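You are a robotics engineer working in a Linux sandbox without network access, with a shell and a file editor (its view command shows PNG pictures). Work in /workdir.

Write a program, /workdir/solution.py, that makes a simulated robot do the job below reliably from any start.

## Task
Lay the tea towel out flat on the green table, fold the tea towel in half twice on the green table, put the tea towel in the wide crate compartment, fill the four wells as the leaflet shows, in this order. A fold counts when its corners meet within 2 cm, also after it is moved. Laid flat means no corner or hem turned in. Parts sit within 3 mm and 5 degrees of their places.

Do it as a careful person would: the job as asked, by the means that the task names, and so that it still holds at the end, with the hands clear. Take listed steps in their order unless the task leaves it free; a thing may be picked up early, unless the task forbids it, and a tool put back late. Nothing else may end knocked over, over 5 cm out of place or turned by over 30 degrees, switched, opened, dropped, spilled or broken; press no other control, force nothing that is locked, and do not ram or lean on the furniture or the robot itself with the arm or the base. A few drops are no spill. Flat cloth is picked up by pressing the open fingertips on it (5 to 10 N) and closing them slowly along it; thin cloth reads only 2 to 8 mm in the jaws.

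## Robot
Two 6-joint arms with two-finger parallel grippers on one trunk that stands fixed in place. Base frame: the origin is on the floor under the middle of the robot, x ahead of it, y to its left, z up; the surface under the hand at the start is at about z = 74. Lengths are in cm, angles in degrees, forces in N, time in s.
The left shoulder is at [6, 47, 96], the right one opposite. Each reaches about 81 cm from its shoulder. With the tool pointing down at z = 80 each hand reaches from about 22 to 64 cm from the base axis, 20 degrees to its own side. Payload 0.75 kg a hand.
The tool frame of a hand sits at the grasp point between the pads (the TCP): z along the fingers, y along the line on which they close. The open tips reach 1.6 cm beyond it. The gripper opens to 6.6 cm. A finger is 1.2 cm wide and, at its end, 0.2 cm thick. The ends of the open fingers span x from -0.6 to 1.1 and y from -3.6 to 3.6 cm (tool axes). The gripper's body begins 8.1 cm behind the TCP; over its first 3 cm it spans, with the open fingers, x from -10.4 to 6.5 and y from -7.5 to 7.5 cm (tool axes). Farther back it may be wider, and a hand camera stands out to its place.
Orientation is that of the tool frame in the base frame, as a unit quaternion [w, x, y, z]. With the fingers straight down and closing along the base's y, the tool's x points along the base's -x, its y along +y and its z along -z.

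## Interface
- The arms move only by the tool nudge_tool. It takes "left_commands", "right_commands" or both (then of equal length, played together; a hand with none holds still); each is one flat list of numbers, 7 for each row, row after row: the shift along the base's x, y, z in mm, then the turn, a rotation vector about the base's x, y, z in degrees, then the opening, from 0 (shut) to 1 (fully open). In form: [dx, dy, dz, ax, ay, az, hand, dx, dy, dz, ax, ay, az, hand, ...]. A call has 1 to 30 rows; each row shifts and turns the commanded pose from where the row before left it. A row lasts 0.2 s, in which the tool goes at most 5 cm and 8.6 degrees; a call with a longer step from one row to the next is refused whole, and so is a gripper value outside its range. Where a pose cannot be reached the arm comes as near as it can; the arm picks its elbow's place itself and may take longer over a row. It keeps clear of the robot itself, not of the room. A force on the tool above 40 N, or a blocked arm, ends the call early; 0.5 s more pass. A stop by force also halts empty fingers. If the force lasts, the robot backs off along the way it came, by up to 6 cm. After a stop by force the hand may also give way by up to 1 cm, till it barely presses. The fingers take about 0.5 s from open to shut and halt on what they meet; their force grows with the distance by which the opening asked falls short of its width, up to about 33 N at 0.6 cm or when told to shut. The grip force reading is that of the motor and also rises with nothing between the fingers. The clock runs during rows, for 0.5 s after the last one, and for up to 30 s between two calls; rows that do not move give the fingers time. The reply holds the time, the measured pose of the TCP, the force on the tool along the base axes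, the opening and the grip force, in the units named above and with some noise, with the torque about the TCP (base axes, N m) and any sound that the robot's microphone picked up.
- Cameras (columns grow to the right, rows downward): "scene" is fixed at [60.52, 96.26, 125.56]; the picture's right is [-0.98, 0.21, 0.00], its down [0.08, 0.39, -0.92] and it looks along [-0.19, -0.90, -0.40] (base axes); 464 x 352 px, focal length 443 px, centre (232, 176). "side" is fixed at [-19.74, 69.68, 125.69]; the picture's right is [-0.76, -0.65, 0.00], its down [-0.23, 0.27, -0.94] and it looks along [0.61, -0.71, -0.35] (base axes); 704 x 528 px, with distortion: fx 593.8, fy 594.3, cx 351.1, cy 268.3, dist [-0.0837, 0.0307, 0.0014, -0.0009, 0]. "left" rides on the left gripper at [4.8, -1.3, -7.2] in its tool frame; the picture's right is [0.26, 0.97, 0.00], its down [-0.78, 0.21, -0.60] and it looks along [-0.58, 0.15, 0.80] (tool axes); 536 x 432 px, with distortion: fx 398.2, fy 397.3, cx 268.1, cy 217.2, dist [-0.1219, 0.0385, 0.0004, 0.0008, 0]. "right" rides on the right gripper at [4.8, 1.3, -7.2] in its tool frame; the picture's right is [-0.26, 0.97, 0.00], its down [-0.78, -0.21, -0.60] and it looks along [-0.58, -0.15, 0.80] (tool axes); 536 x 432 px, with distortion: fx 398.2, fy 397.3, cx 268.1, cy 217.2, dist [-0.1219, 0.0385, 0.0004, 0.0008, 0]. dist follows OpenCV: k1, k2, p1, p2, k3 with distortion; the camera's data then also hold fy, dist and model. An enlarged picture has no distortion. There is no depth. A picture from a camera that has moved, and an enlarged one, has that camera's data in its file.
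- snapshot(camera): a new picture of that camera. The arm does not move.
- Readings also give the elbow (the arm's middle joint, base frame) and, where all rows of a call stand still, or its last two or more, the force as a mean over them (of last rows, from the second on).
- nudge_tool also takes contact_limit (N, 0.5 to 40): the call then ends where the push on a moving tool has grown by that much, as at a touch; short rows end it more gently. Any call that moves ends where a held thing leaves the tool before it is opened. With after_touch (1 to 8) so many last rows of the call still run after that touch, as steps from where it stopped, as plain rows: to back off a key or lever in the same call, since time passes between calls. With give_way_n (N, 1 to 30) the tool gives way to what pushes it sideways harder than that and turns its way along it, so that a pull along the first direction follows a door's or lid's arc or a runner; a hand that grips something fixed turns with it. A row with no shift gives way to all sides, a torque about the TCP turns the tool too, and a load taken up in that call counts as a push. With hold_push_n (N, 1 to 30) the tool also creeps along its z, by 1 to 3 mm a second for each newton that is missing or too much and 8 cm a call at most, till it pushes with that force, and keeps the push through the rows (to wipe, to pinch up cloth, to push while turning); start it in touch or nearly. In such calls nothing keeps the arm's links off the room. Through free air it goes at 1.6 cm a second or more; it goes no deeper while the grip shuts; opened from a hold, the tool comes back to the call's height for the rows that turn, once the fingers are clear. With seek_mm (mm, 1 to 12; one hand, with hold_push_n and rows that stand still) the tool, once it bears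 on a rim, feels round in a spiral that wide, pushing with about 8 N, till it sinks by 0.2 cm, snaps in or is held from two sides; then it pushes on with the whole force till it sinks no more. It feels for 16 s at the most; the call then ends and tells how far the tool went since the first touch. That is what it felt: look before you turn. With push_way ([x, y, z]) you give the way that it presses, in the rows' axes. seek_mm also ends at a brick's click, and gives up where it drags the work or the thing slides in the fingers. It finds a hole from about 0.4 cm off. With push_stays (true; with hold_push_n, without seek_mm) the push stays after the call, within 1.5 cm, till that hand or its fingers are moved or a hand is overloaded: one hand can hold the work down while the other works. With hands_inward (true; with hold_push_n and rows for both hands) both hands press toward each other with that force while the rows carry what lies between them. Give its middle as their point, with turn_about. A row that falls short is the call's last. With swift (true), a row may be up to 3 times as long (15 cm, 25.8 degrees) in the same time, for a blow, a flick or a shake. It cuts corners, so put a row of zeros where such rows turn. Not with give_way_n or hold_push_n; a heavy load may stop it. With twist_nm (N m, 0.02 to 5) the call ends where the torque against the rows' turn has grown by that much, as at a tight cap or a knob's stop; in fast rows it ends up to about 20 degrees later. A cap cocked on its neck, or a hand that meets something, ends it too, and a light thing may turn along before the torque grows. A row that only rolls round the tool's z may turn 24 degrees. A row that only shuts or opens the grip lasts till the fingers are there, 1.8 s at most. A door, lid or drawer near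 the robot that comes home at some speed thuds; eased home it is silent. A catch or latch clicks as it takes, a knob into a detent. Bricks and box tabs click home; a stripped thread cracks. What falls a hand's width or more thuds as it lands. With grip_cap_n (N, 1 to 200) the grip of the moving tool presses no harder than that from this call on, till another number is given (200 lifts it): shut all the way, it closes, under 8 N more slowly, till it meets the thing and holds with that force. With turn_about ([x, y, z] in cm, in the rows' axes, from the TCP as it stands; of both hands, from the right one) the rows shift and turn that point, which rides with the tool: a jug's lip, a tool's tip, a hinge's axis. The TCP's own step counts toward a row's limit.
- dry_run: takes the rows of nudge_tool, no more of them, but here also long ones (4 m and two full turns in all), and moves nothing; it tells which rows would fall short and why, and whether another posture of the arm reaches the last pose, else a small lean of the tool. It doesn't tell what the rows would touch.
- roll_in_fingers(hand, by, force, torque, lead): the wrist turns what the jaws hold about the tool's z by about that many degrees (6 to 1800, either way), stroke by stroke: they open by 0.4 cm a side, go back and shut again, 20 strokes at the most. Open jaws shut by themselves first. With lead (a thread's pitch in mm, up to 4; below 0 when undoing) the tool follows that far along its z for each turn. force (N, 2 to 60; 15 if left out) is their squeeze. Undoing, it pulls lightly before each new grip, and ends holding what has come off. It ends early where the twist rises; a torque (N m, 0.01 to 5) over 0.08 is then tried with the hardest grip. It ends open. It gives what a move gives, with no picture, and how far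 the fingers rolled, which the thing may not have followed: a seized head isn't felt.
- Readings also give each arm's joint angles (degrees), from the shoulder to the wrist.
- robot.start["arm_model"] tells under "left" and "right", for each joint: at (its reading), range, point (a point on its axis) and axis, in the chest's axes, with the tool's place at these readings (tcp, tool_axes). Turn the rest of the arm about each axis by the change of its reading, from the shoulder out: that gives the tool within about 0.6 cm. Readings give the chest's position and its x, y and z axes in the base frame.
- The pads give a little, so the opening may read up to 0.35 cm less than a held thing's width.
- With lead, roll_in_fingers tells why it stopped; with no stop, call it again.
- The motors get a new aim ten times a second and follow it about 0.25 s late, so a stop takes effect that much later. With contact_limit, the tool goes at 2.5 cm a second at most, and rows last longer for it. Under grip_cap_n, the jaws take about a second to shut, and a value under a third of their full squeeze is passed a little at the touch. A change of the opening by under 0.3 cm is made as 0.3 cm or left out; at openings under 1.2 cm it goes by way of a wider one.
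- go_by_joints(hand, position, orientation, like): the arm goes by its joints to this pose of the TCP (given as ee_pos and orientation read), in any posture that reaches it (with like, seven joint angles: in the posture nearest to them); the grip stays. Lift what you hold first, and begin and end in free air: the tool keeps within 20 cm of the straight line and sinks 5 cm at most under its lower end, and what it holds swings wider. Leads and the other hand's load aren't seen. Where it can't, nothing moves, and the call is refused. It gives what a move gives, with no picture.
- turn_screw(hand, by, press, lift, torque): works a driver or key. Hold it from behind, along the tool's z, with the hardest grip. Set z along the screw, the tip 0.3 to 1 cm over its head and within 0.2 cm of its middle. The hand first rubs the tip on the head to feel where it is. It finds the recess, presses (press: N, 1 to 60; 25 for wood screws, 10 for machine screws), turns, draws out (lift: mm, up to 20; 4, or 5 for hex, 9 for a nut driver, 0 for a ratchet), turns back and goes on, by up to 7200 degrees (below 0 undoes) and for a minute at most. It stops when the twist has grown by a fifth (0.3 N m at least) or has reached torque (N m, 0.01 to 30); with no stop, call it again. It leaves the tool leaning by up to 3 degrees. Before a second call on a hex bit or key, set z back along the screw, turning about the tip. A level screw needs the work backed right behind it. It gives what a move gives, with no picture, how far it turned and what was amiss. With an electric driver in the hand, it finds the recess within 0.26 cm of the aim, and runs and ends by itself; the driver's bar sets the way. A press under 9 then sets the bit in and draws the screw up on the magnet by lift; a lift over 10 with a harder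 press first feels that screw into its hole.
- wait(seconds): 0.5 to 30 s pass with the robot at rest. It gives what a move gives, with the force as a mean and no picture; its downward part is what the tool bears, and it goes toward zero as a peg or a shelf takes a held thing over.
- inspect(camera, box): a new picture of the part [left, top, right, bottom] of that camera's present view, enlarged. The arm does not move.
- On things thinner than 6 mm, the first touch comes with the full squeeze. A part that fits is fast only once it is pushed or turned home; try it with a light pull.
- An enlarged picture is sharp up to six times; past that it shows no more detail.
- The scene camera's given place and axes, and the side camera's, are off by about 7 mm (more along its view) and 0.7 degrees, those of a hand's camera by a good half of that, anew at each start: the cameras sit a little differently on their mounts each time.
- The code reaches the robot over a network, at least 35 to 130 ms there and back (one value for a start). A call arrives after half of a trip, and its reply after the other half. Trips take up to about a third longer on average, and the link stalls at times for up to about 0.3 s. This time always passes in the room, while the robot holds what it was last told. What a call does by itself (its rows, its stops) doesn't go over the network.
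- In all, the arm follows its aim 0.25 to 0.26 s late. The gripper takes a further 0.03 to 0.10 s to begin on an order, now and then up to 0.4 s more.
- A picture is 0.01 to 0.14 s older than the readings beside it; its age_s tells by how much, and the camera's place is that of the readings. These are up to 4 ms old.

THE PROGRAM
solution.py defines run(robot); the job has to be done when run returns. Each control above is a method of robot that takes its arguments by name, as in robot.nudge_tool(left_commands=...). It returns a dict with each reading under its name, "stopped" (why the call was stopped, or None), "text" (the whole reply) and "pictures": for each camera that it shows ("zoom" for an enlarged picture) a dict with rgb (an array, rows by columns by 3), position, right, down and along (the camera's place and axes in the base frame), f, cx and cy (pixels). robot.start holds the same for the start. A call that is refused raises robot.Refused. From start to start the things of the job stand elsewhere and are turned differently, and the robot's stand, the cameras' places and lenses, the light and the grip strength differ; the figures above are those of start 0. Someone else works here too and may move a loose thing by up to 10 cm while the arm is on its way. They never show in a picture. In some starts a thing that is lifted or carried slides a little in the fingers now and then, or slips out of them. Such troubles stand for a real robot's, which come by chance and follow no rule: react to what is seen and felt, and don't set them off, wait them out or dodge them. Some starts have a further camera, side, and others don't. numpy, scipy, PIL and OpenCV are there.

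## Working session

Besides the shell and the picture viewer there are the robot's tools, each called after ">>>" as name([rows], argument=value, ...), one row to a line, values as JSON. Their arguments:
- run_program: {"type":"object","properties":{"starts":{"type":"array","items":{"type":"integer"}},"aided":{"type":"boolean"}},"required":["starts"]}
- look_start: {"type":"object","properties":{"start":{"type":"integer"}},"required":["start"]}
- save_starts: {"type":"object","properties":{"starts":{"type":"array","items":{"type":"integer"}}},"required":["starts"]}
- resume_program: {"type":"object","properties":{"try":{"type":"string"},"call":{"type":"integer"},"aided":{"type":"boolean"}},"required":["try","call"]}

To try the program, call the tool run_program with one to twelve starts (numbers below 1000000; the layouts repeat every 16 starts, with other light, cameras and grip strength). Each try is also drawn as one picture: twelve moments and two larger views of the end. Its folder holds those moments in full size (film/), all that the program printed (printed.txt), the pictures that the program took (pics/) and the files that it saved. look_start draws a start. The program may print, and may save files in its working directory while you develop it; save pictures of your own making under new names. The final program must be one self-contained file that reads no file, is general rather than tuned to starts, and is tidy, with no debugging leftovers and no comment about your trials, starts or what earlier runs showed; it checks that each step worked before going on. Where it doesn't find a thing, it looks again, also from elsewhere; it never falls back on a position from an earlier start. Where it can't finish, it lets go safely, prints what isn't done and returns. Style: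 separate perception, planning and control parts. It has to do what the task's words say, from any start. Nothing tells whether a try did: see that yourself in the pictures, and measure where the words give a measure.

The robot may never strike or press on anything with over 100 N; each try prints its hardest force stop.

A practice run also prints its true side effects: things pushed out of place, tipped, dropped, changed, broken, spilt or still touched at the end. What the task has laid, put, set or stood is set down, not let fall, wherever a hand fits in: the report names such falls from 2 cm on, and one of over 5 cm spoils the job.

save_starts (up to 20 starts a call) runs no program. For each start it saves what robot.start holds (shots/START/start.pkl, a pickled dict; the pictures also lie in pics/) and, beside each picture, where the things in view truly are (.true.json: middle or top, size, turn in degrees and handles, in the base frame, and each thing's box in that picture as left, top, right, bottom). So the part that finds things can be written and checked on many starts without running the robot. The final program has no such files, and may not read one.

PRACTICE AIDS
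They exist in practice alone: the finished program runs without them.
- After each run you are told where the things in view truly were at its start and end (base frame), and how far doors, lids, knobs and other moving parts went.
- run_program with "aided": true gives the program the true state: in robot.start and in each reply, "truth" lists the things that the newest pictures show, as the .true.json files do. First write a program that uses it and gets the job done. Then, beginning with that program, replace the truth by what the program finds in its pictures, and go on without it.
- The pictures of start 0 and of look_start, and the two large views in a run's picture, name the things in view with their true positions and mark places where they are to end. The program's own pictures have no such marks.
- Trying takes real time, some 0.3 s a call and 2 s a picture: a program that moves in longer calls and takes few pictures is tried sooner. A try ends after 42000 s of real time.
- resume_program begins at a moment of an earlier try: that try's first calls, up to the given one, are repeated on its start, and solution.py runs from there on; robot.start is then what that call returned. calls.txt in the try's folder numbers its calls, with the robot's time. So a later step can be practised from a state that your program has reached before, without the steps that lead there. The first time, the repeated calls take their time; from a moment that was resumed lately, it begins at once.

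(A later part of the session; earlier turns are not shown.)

```bash
cd /workdir; ls; ls src dev; wc -l src/*.py; cat dev/build.sh
```

```text
__pycache__
dev
pics
runs
shots
solution.py
src
start0
view
dev:
a1.py
a2.py
a3.py
a4.py
a5.py
an1.py
an2.py
build.sh
c0.py
c1.py
c2.py
c3.py
c4.py
c5.py
c6.py
c7.py
c8.py
cals.py
cals2.py
cc.py
chain.py
cl.py
cl2.py
cl3.py
cl4.py
cl5.py
cl6.py
cl7.py
cl8.py
core.py
crop.py
d2.pkl
devkit.py
e1.py
e10.py
e11.py
e12.py
e13.py
e14.py
e15.py
e16.py
e17.py
e2.py
e3.py
e4.py
e5.py
e6.py
e7.py
e8.py
e9.py
f_plan_old.py
fake.py
g_rig_old.py
h1.py
k1.py
lib0.py
mkcal.py
model.py
ov.py
p1.py
sh.py
show.py
t0.py
t1.py
t10.py
t2.py
t3.py
t4.py
t5.py
t6.py
t7.py
t8.py
t9.py
tags.py
tools.py

src:
a_base.py
b_view.py
c_things.py
f_plan.py
g_rig.py
  179 src/a_base.py
  175 src/b_view.py
  192 src/c_things.py
  183 src/f_plan.py
  195 src/g_rig.py
  924 total
#!/bin/bash
# usage: build.sh [extra files]; concatenates the parts into solution.py
cd /workdir; cat src/[a-y]_*.py > dev/core.py; cat dev/core.py "$@" > solution.py; python3 -m py_compile solution.py
```

```bash
cd /workdir; cat src/a_base.py src/b_view.py
```

```text
"""Flatten and fold a tea towel, lay it in the gift crate and fill the crate's four wells.

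Lengths are in cm and angles in degrees, in the robot's base frame.  The file has five
parts: geometry, perception, planning, control, and the steps of the job.
"""
import itertools
import math
from collections import namedtuple
from functools import cached_property

import cv2
import numpy as np
from scipy import ndimage
from scipy.optimize import least_squares
from scipy.spatial.transform import Rotation

HANDS = ("left", "right")
SIDE = {"left": 1, "right": -1}
TABLE_Z = 74.0
JAW_SPAN = 6.6
TIP_REACH = 1.6


class Failure(Exception):
    """A step cannot be done."""


# ======================================================================================
# Geometry
# ======================================================================================

Pose = namedtuple("Pose", "p R")
UP = np.array([0.0, 0.0, 1.0])
TOOL_DOWN = np.diag([-1.0, 1.0, -1.0])


def unit(v):
    v = np.asarray(v, float)
    return v / (np.linalg.norm(v, axis=-1, keepdims=True) + 1e-12)


def norm(v):
    return np.linalg.norm(v, axis=-1)


def rot(axis, angle):
    """The turn about axis 0, 1 or 2."""
    c, s = math.cos(math.radians(angle)), math.sin(math.radians(angle))
    i, j = (axis + 1) % 3, (axis + 2) % 3
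    R = np.eye(3)
    R[i, i], R[i, j], R[j, i], R[j, j] = c, -s, s, c
    return R


def turn_matrix(vector):
    return cv2.Rodrigues(np.radians(np.asarray(vector, float)))[0]


def turn_vector(R):
    return np.degrees(Rotation.from_matrix(R).as_rotvec())


def tool_axes(yaw=0.0, pitch=0.0, roll=0.0):
    """Fingers down and the camera facing along yaw; pitch leans the fingers that way."""
    return rot(2, yaw) @ rot(1, -pitch) @ rot(0, roll) @ TOOL_DOWN


def heading(v):
    return math.degrees(math.atan2(v[1], v[0]))


def along(angle):
    return np.array([math.cos(math.radians(angle)), math.sin(math.radians(angle))])


def across(v):
    return np.stack([-v[..., 1], v[..., 0]], -1)


def wrap(angle, period=360.0):
    return (angle + period / 2) % period - period / 2


def at_height(xy, z):
    xy = np.asarray(xy, float)[..., :2]
    return np.concatenate([xy, np.broadcast_to(z, xy.shape[:-1])[..., None]], -1)


def blend(a, b, share):
    return Pose(a.p + (b.p - a.p) * share, turn_matrix(turn_vector(b.R @ a.R.T) * share) @ a.R)


def pose_gap(a, b, length, angle):
    """How many steps of that length and angle lie between two poses."""
    return max(norm(b.p - a.p) / length, norm(turn_vector(b.R @ a.R.T)) / angle)


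def raised(pose, height):
    return Pose(pose.p + UP * height, pose.R)


class Arm:
    """One arm's kinematics, and how its true posture differs from the motors' readings."""

    JOINTS = [0, 1, 3, 4, 5, 6]
    FLANGE_TO_TOOL = np.array([[0.0, 0.0, 1.0], [0.0, 1.0, 0.0], [-1.0, 0.0, 0.0]])
    UPPER, ELBOW_CRANK, FOREARM, HAND = 30.594, 11.31, 30.0, 19.97
    FRICTION = np.array([0.30, 0.25, 0.28, 0.14, 0.08, 0.30])
    SOFTNESS = np.array([0.0, 0.18, 0.17, 1.1, 0.9, 0.0])
    # Joint offsets, the camera's turn and shift on its mount, and three joints' scale errors.
    ERROR_SPREAD = np.array([1.0, 1.0, 1.0, 2.5, 2.5, 2.5] + [0.35] * 3 + [0.3] * 3 + [0.25] * 3)

    def __init__(self, hand, start):
        model = start["arm_model"][hand]
        self.hand = hand
        self.shoulder = np.add(model["point"][1], np.round(start["chest position"], 1))
        self.sign = np.array([-1.0, 1, 1, -1, 1, -1]) if hand == "left" else np.ones(6)
        self.low, self.high = np.array(model["range"], float)[self.JOINTS].T
        self.errors = np.zeros(len(self.ERROR_SPREAD))

    def links(self, q):
        """The axes of waist, forearm, wrist and flange, and the places of elbow and wrist."""
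        q = q * self.sign
        waist = rot(2, q[0])
        elbow = self.shoulder + waist @ rot(1, q[1] + self.ELBOW_CRANK)[:, 2] * self.UPPER
        forearm = waist @ rot(1, q[1] + q[2] - 90)
        wrist = forearm @ rot(0, q[3])
        flange = wrist @ rot(1, q[4]) @ rot(0, q[5])
        return waist, forearm, wrist, flange, elbow, elbow + forearm[:, 0] * self.FOREARM

    def forward(self, q):
        flange, _, wrist = self.links(q)[3:]
        return Pose(wrist + flange[:, 0] * self.HAND, flange @ self.FLANGE_TO_TOOL)

    def inverse(self, pose, margin=0.0):
        """The elbow-up joint angles for a pose, or None if they lack this much room."""
        w = pose.p - pose.R[:, 2] * self.HAND - self.shoulder
        d = norm(w)
        if not 12.0 < d < self.UPPER + self.FOREARM - 0.02:
            return None
        lift = math.acos((self.UPPER ** 2 + d * d - self.FOREARM ** 2) / (2 * self.UPPER * d))
        bend = math.acos((self.UPPER ** 2 + self.FOREARM ** 2 - d * d) / (2 * self.UPPER * self.FOREARM))
        q1 = heading(w)
        q2 = math.degrees(math.atan2(math.hypot(w[0], w[1]), w[2]) - lift) - self.ELBOW_CRANK
        q3 = 180 - math.degrees(bend) + self.ELBOW_CRANK
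        N = (rot(2, q1) @ rot(1, q2 + q3 - 90)).T @ pose.R @ self.FLANGE_TO_TOOL.T
        wrist = np.degrees([math.atan2(N[1, 0], -N[2, 0]), math.acos(np.clip(N[0, 0], -1, 1)),
                            math.atan2(N[0, 1], N[0, 2])])
        q = np.r_[q1, q2, q3, wrist] * self.sign
        return q if self.room(q) >= margin else None

    def room(self, q):
        """How far the joints are from their ends, a straight elbow and a straight wrist."""
        return min((q - self.low).min(), (self.high - q).min(),
                   (q[2] - self.ELBOW_CRANK - 18) / 2, q[4] - 8)

    def offset(self, q, errors=None):
        """True joint angles less their readings."""
        errors = self.errors if errors is None else errors
        scale = np.zeros(6)
        scale[[1, 2, 4]] = errors[12:15] * np.radians(q[[1, 2, 4]] - [20, 80, 80])
        return errors[:6] + scale

    def rest_error(self, q, direction, push=0.0):
        """How far each joint stops from its aim after moving in the given direction."""
        sag = self.sag(q, push)
        return sag - direction * (self.FRICTION + 0.35 * abs(sag))

    def sag(self, q, push=0.0):
        """How far each joint bends from its aim, with the fingertips pushing down by so many N."""
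        waist, forearm, wrist, flange, elbow, centre = self.links(q)
        masses = [((self.shoulder + elbow) / 2, 0.8), ((elbow + centre) / 2, 0.75),
                  (centre + flange[:, 0] * 8 + flange[:, 2] * 1.5, 0.7),
                  (centre + flange[:, 0] * (self.HAND + TIP_REACH), -push / 9.81)]
        axes = [(self.shoulder, waist[:, 1], 0), (elbow, waist[:, 1], 1),
                (centre, forearm[:, 0], 2), (centre, wrist[:, 1], 2)]
        moments = [sum(kg * 0.0981 * ((c[0] - o[0]) * a[1] - (c[1] - o[1]) * a[0]) for c, kg in masses[i:])
                   for o, a, i in axes]
        return np.r_[0.0, moments, 0.0] * self.sign * self.SOFTNESS


# ======================================================================================
# Perception: pictures and self-calibration
# ======================================================================================

# Ranges of log(red / green) and log(blue / green), both taken against the table's own.
COLOURS = {
    "table": (-0.15, 0.085, -0.11, 0.11), "cloth": (0.085, 2.0, -0.03, 0.6), "red": (0.48, 2.0, 0.08, 0.6),
    "wood": (0.2, 0.7, -0.5, -0.03), "gold": (0.15, 0.62, -2.0, -0.5), "lilac": (0.17, 0.42, 0.31, 0.7),
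    "blue": (-0.8, 0.0, 0.3, 1.2), "amber": (0.56, 1.5, -1.0, -0.15),
}


def disc(radius):
    return cv2.getStructuringElement(cv2.MORPH_ELLIPSE, (2 * radius + 1, 2 * radius + 1))


def grown(mask, radius):
    return cv2.dilate(mask.astype(np.uint8), disc(radius)) > 0


def shrunk(mask, radius):
    return cv2.erode(mask.astype(np.uint8), disc(radius)) > 0


class View:
    """A hand camera's picture; its place follows the arm's latest calibration."""

    def __init__(self, picture, arm, q, opening):
        self.arm, self.q, self.opening = arm, q, opening
        self.rgb = np.ascontiguousarray(picture["rgb"], np.uint8)
        self.size = np.array(self.rgb.shape[1::-1])
        self.focal = np.array([picture["f"], picture.get("fy", picture["f"])])
        self.centre = np.array([picture["cx"], picture["cy"]])
        self.dist = np.array(picture.get("dist", np.zeros(5)), float)
        tool = arm.forward(q)
        axes = Rotation.from_matrix(np.array([picture[k] for k in ("right", "down", "along")]).T).as_matrix()
        self.mount = Pose(tool.R.T @ (picture["position"] - tool.p), tool.R.T @ axes)
        self.cached = (None, None)
        self.masks = {}

    def camera_with(self, errors):
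        tool = self.arm.forward(self.q + self.arm.offset(self.q, errors))
        return Pose(tool.p + tool.R @ (self.mount.p + errors[9:12]), tool.R @ turn_matrix(errors[6:9]) @ self.mount.R)

    @property
    def camera(self):
        if self.cached[0] is not self.arm.errors:
            self.cached = (self.arm.errors, self.camera_with(self.arm.errors))
        return self.cached[1]

    def project(self, points, camera=None):
        """Pixels of points; those far outside the view land far outside the picture."""
        camera = camera or self.camera
        local = (points - camera.p) @ camera.R
        xy = np.clip(local[..., :2] / np.maximum(local[..., 2:], 1e-3), -3, 3)
        x, y = xy[..., 0], xy[..., 1]
        k1, k2, p1, p2, _ = self.dist
        r2 = x * x + y * y
        radial = 1 + k1 * r2 + k2 * r2 * r2
        bent = np.stack([x * radial + 2 * p1 * x * y + p2 * (r2 + 2 * x * x),
                         y * radial + 2 * p2 * x * y + p1 * (r2 + 2 * y * y)], -1)
        return bent * self.focal + self.centre

    def local_rays(self, uv):
        K = np.array([[self.focal[0], 0, self.centre[0]], [0, self.focal[1], self.centre[1]], [0, 0, 1]])
        xy = cv2.undistortPoints(np.asarray(uv, float).reshape(-1, 1, 2), K, self.dist).reshape(-1, 2)
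        return unit(at_height(xy, 1.0))

    def inside(self, uv, border=2):
        return ((uv >= border) & (uv <= self.size - 1 - border)).all(-1)

    @cached_property
    def smooth(self):
        return cv2.GaussianBlur(self.rgb.astype(np.float32), (0, 0), 0.8)

    @cached_property
    def fingers(self):
        """The pixels that the hand's own fingers hide."""
        dark = shrunk(self.smooth.max(2) < 70, 2)
        labels = cv2.connectedComponents(dark.astype(np.uint8))[1]
        keep = [k for k in np.unique(np.r_[labels[-1], labels[150:, 0], labels[150:, -1]]) if k]
        return grown(np.isin(labels, keep), 7)

    @cached_property
    def tint(self):
        """Each pixel's hue and brightness against the table's."""
        rgb = self.smooth + 4
        hue = np.log(rgb[..., [0, 2]] / rgb[..., 1:2])
        green = (hue[..., 0] < -0.11) & (hue[..., 1] < -0.08) & (rgb[..., 1] > 70) & (rgb[..., 1] < 250)
        if green.mean() < 0.02:
            return hue + [0.19, 0.23], rgb.max(2) / 170
        return hue - np.median(hue[green], axis=0), rgb.max(2) / np.median(rgb[green, 1])

    def mask(self, colour):
        """The pixels of that colour."""
        if colour not in self.masks:
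            (hue, light), (a0, a1, b0, b1) = self.tint, COLOURS[colour]
            found = (hue[..., 0] > a0) & (hue[..., 0] < a1) & (hue[..., 1] > b0) & (hue[..., 1] < b1)
            found &= light > {"table": 0.45, "cloth": 0.55, "lilac": 0.5}.get(colour, 0.2)
            if colour == "lilac":
                found &= self.smooth[..., 2] > self.smooth[..., 1] + 12
            self.masks[colour] = cv2.medianBlur(found.astype(np.uint8), 3) > 0
        return self.masks[colour]

    @cached_property
    def rim(self):
        """Where the bare table ends in the picture, as points on the plane at distance 1."""
        table = self.mask("table")
        uv = np.argwhere(table & ~shrunk(table, 1) & ~self.fingers)[:, ::-1]
        rays = self.local_rays(uv) if len(uv) else np.zeros((0, 3))
        return rays[:, :2] / rays[:, 2:]

    @cached_property
    def features(self):
        """Lines of sight, descriptors and weights of the picture's keypoints."""
        sift = cv2.SIFT_create(900, contrastThreshold=0.012, enable_precise_upscale=True)
        points, descriptors = sift.detectAndCompute(cv2.cvtColor(self.rgb, cv2.COLOR_RGB2GRAY),
                                                    (~self.fingers).astype(np.uint8))
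        if len(points) < 2:
            return None
        return (self.local_rays([k.pt for k in points]), np.sqrt(descriptors / descriptors.sum(1, keepdims=True)),
                1 / np.hypot(1, np.array([k.size for k in points]) / 6))


class Matches:
    """Keypoints seen in two pictures each: their lines of sight have to meet."""

    def __init__(self, views):
        self.views = [v for v in views if v.features]
        rows = []
        for (a, first), (b, second) in itertools.combinations(enumerate(self.views), 2):
            likeness = first.features[1] @ second.features[1].T
            best = likeness.argmax(1)
            gaps = np.sqrt(np.maximum(2 - 2 * np.partition(likeness, -2, axis=1)[:, -2:], 1e-9))
            i = np.flatnonzero((likeness.argmax(0)[best] == np.arange(len(best))) & (gaps[:, 1] < 0.75 * gaps[:, 0]))
            if len(i) >= 8:
                weight = np.minimum(first.features[2][i], second.features[2][best[i]]) * min(1.0, (60 / len(i)) ** 0.5)
                rows.append(np.c_[np.tile([a, b], (len(i), 1)), first.features[0][i], second.features[0][best[i]], weight])
        table = np.vstack(rows) if rows else np.zeros((0, 9))
        self.first, self.second = table[:, :2].T.astype(int)
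        self.rays, self.weight = (table[:, 2:5], table[:, 5:8]), table[:, 8]

    def misses(self, cameras):
        """By how many pixels each pair of lines of sight misses."""
        p, R = (np.array(part) for part in zip(*(cameras[v] for v in self.views)))
        a = np.einsum("nij,nj->ni", R[self.first], self.rays[0])
        b = np.einsum("nij,nj->ni", R[self.second], self.rays[1])
        base = p[self.second] - p[self.first]
        spread = np.sqrt((np.cross(a, base) ** 2).sum(1) + (np.cross(b, base) ** 2).sum(1) + 1e-9)
        return (np.cross(a, b) * base).sum(1) / spread * 400


def robust_step(residuals, x, scale, spread, mean=0.0):
    """One Gauss-Newton step on residuals(x) -> (misses, weights), with a prior on x."""
    r, weight = residuals(x)
    J = np.array([(residuals(x + 1e-3 * e)[0] - r) / 1e-3 for e in np.eye(len(x))]).T
    W = (weight / scale / (1 + (r / scale) ** 2)) ** 2
    information = J.T @ (J * W[:, None]) + np.diag(1 / spread ** 2)
    return x - np.linalg.solve(information, J.T @ (W * r) + (x - mean) / spread ** 2), information


def calibrate_by_features(arms, matches):
    """Set the arms' errors so that the matches fit; returns the share that does."""
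    def residuals(x):
        errors = dict(zip(HANDS, np.split(x, 2)))
        return matches.misses({v: v.camera_with(errors[v.arm.hand]) for v in matches.views}), matches.weight / 2

    x = np.concatenate([arms[h].errors for h in HANDS])
    for scale in np.repeat([20, 8, 3, 1.2, 0.6], 3):
        x = robust_step(residuals, x, scale, np.tile(Arm.ERROR_SPREAD, 2))[0]
    for hand, errors in zip(HANDS, np.split(x, 2)):
        arms[hand].errors = errors
    return np.mean(abs(residuals(x)[0]) < 1.2)
```

```bash
cd /workdir; cat src/c_things.py; cat dev/p1.py
```

```text
# ======================================================================================
# Perception: table, crate, leaflet and items
# ======================================================================================

class TopView:
    """A grid on a level plane, and what the views show at each of its cells."""

    def __init__(self, views, low, high, cell, z=TABLE_Z + 0.1):
        self.low, self.cell = np.asarray(low, float), cell
        self.xy = np.dstack(np.meshgrid(*(np.arange(a, b, cell) for a, b in zip(low, high)), indexing="ij"))
        self.points = at_height(self.xy, z)
        self.pixels = {view: view.project(self.points).astype(np.float32) for view in views}

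    def count(self, colour):
        """In how many of the views each cell has that colour."""
        return sum((cv2.remap(view.mask(colour).astype(np.float32), uv, None, cv2.INTER_LINEAR) > 0.5).astype(float)
                   for view, uv in self.pixels.items())

    @cached_property
    def bare(self):
        return self.count("table") > 0

    def outside(self, blocks, margin):
        return np.all([block.distance(self.points) > margin for block in blocks], axis=0)

    def patch(self, mask, weight=1.0):
        """The connected part of a mask that weighs most, without its whiskers."""
        radius = max(1, round(0.3 / self.cell))
        labels, count = ndimage.label(grown(shrunk(mask, radius), radius + 1) & mask)
        if count == 0:
            raise Failure("a thing is not in sight")
        return labels == 1 + np.argmax(ndimage.sum(mask * weight, labels, range(1, count + 1)))


def box_points(x, y, z):
    return np.array(list(itertools.product((-x / 2, x / 2), (-y / 2, y / 2), (-z / 2, z / 2))))


def ring_points(*rings):
    return np.array([[*along(angle) * radius, z] for radius, z in rings for angle in range(0, 360, 15)])


class Solid:
    """A thing of known shape, made of convex parts, that is placed by its outline against the table."""

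    def __init__(self, *parts):
        self.parts, self.points = parts, np.vstack(parts)

    def resting(self, xy, yaw, tilt=np.eye(3)):
        return Pose(at_height(xy, TABLE_Z - (self.points @ tilt[2]).min()), rot(2, yaw) @ tilt)

    def misses(self, pose, view, rim):
        """How many pixels the rim points lie outside the outline."""
        gaps = []
        for part in self.parts:
            local = (pose.p + part @ pose.R.T - view.camera.p) @ view.camera.R
            hull = cv2.convexHull((local[:, :2] / np.maximum(local[:, 2:], 1.0)).astype(np.float32))[:, 0].astype(float)
            normals = -across(unit(np.roll(hull, -1, 0) - hull))
            gaps.append((rim @ normals.T - (hull * normals).sum(1)).max(1))
        return np.min(gaps, axis=0) * view.focal[0] - 0.8

    def fit(self, views, pose, play=2.0):
        """Shift a pose by up to about play, and turn it about the vertical, to fit the views."""
        def moved(x):
            return Pose(pose.p + [x[0], x[1], 0], rot(2, x[2] * 10) @ pose.R)

        def residuals(x):
            return np.concatenate([self.misses(moved(x), view, rim) for view, rim in rims.items()]), 0.3

        x = np.zeros(3)
        for reach in (play, play / 2, play / 4, 0.25, 0.15):
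            bands = {view: max(3.0, reach * view.focal[0] / norm(pose.p - view.camera.p)) for view in views}
            rims = {view: view.rim[abs(self.misses(moved(x), view, view.rim)) < band][::2] for view, band in bands.items()}
            for _ in range(2):
                x = robust_step(residuals, x, np.mean(list(bands.values())) / 3, np.array([play, play, 4.0]))[0]
        return moved(x)

    def silhouette(self, pose, view):
        mask = np.zeros(view.rgb.shape[:2], np.uint8)
        for part in self.parts:
            uv = view.project(pose.p + part @ pose.R.T)
            cv2.fillConvexPoly(mask, cv2.convexHull(np.round(uv).astype(np.int32)), 1)
        return mask > 0

    def agreement(self, views, pose):
        """The share of the visible outline that has table outside it, less that with table inside."""
        outer, inner = [], []
        for view in views:
            mask, table = self.silhouette(pose, view), view.mask("table")
            outer.append(table[grown(mask, 4) & ~grown(mask, 2) & ~view.fingers])
            inner.append(table[shrunk(mask, 2) & ~shrunk(mask, 4) & ~view.fingers])
        outer, inner = np.concatenate(outer), np.concatenate(inner)
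        return outer.sum() / (len(outer) + 20) - 2 * inner.sum() / (len(inner) + 1)


class Item(Solid):
    """A thing for a well: its colour, its well in the crate's axes, and where below its top it is held."""

    def __init__(self, name, colour, well, hold, *parts):
        super().__init__(*parts)
        self.name, self.colour, self.well, self.hold = name, colour, np.array(well), hold
        self.size = np.ptp(self.points, axis=0)
        self.round = len(self.points) > 8

    def coloured(self, views, pose):
        """How many pixels within the outline have the item's colour, per view."""
        return np.array([view.mask(self.colour)[self.silhouette(pose, view)].sum() for view in views])

    def top_first(self, views, pose):
        """The pose, turned end for end if the gold lid is seen at its foot."""
        if self.colour != "gold":
            return pose
        lid = Solid(self.points[self.points[:, 2] > 0], self.points[self.points[:, 2] > 0] * [1, 1, 0.5])
        poses = pose, Pose(pose.p, pose.R @ rot(0, 180))
        return max(poses, key=lambda p: sum(view.mask("gold")[lid.silhouette(p, view)].sum() for view in views))

    def identify(self, views, xy):
        """The best pose near a place, standing or else lying, and its agreement with the views."""
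        standing = [(yaw, np.eye(3)) for yaw in ([0] if self.round else range(0, 180, 45))]
        lying = [(yaw, rot(0, 90)) for yaw in range(0, 360 if len(self.parts) > 1 else 180, 45)]
        lying += [(yaw, rot(1, 90)) for yaw in range(0, 180, 45) if not self.round]
        best = (-math.inf, None)
        for guesses, handicap in ((standing, 0.0), (lying, 0.05)):
            if best[0] < 0.85:
                poses = [self.fit(views, self.resting(xy, *guess)) for guess in guesses]
                best = max([best] + [(self.agreement(views, pose) - handicap, pose) for pose in poses], key=lambda b: b[0])
        return best

    def find(self, views, blocks):
        """The item's pose on the table, or None."""
        top = TopView(views, (18, -85), (88, 62), 0.5, TABLE_Z + 3.5)
        votes = ndimage.gaussian_filter(top.count(self.colour) * top.outside(blocks, 0.5), 2.5)
        votes *= ndimage.uniform_filter(top.bare.astype(float), 25) > 0.2
        for _ in range(3):
            xy = top.xy[np.unravel_index(votes.argmax(), votes.shape)]
            if votes.max() < 0.03:
                break
            counts = self.coloured(views, self.resting(xy, 0))
            best = [views[i] for i in np.argsort(-counts)[:4] if counts[i] > 5]
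            score, pose = self.identify(best, xy) if best else (0, None)
            if score > 0.5:
                return self.top_first(best, pose)
            votes[norm(top.xy - xy) < 5] = 0
        return None


# In the order of the leaflet's steps.
ITEMS = [
    Item("candle tin", "gold", (9.52, -10.6), 1.7, ring_points((2.72, -2.8), (2.75, 2.8))),
    Item("wax melt bar", "lilac", (2.54, -10.6), 2.6, box_points(5.0, 1.8, 7.5)),
    Item("matchbox", "blue", (-3.56, -10.6), 1.8, box_points(3.6, 1.5, 5.6)),
    Item("oil bottle", "amber", (-9.82, -10.6), 3.9, ring_points((1.6, -3.8), (1.6, 1.0), (0.9, 1.9)),
         ring_points((1.0, 1.8), (1.0, 3.8))),
]
CRATE_SIZE = np.array([28.0, 28.8, 3.6])
CRATE_FLOOR_Z = TABLE_Z + 0.5
COMPARTMENT = np.array([0.0, 3.5])
CRATE = Solid(box_points(*CRATE_SIZE))
LEAFLET_SIZE = np.array([19.3, 42.0, 26.5])
LEAFLET = Solid(np.array([(x, y, z) for x, z in ((-9.65, -13.25), (9.65, -13.25), (2.0, 13.25)) for y in (-21, 21)]))


def find_left_edge(top):
    """The y at which the table ends on the left."""
    table = top.patch(top.bare)
    rows = table[(top.xy[:, 0, 0] > 26) & (top.xy[:, 0, 0] < 60) & table.any(1)]
    return float(np.percentile(top.xy[0, -1, 1] - rows[:, ::-1].argmax(1) * top.cell, 65))


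def find_crate(views, top):
    """The crate's pose; its wells lie along the side to the right."""
    wood = top.patch((top.count("wood") > 1) & ~top.bare)
    return refit_crate(views, CRATE.resting(top.xy[wood].mean(0), 0), 4.0)


def refit_crate(views, pose, play):
    views = [view for view in views if view.mask("wood").mean() > 0.08]
    pose = CRATE.fit(views, pose, play) if views else pose
    if CRATE.agreement(views, pose) < 0.3 if views else True:
        raise Failure("the crate is not in sight")
    return pose


def find_leaflet(views, top, crate):
    """The pose of the leaflet's stand, which is behind the crate."""
    x, y = top.xy[..., 0], top.xy[..., 1]
    paper = ~top.bare & (top.count("cloth") > 0) & (x > crate.p[0] + 14.5) & (x < crate.p[0] + 36) & (y < crate.p[1] + 40)
    cells = top.xy[top.patch(paper & (y > crate.p[1] - 27))]
    guess = np.percentile(cells[:, 0], 5) + LEAFLET_SIZE[0] / 2, np.percentile(cells[:, 1], 98) - LEAFLET_SIZE[1] / 2
    return LEAFLET.fit(views, LEAFLET.resting(guess, 0), 5.0)
from tools import *
import core,time,sys
from core import *
S=[int(a) for a in sys.argv[1:]] or [0,1,2,3,4,5,8,9,12,13,14,15]
N=('candle tin','wax melt bar','blue matchbox','small oil bottle'); ims=[]
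for s in S:
    arms,V=load(f'005_start{s}',core); V=V[:20]; T=truth(s); t0=time.time()
    top=TopView(V,(15,-90),(92,62),.3); e=find_left_edge(top); cr=find_crate(V,top); lf=find_leaflet(V,top,cr); c0=T['green table']['top']; t1=time.time()
    B=[Block(cr.p,heading(cr.R[:,0]),CRATE_SIZE/2,77.6),Block(lf.p,heading(lf.R[:,0]),LEAFLET_SIZE/2,100.5,.4)]
    print(s,'edge %.1f'%(e-c0[1]-59),'crate',(cr.p[:2]-[c0[0]-12.95,c0[1]-30]).round(1),'%.1f'%heading(cr.R[:,0]),'leaf',lf.p[:2].round(1),'%.0f'%heading(lf.R[:,0]),'%.2f'%LEAFLET.agreement(V,lf),T['leaflet']['centre'][:2]+[T['leaflet']['yaw']+90] if 'leaflet' in T else '',end=' | ')
    for it,n in zip(ITEMS,N):
        p=it.find(V,B)
        print(n.split()[-1][:3],None if p is None else '%s %s%s'%((p.p-T[n]['centre'])[:2].round(1),'' if it.round else '%.0f'%wrap(heading(p.R[:,0])-T[n]['yaw'],180),'' if p.R[2,2]>.9 else 'LYING'),end=' ')
    print('%.1fs %.1fs'%(t1-t0,time.time()-t1))
    for v in (V[16],V[18],V[17],V[9]):
        im=v.rgb.copy()
        for so,p in((CRATE,cr),(LEAFLET,lf)):
            m=so.silhouette(p,v); im[m&~shrunk(m,1)]=(255,0,255)
        ims.append(im)
sheet(ims[:16],4,'a.png',.8)
```

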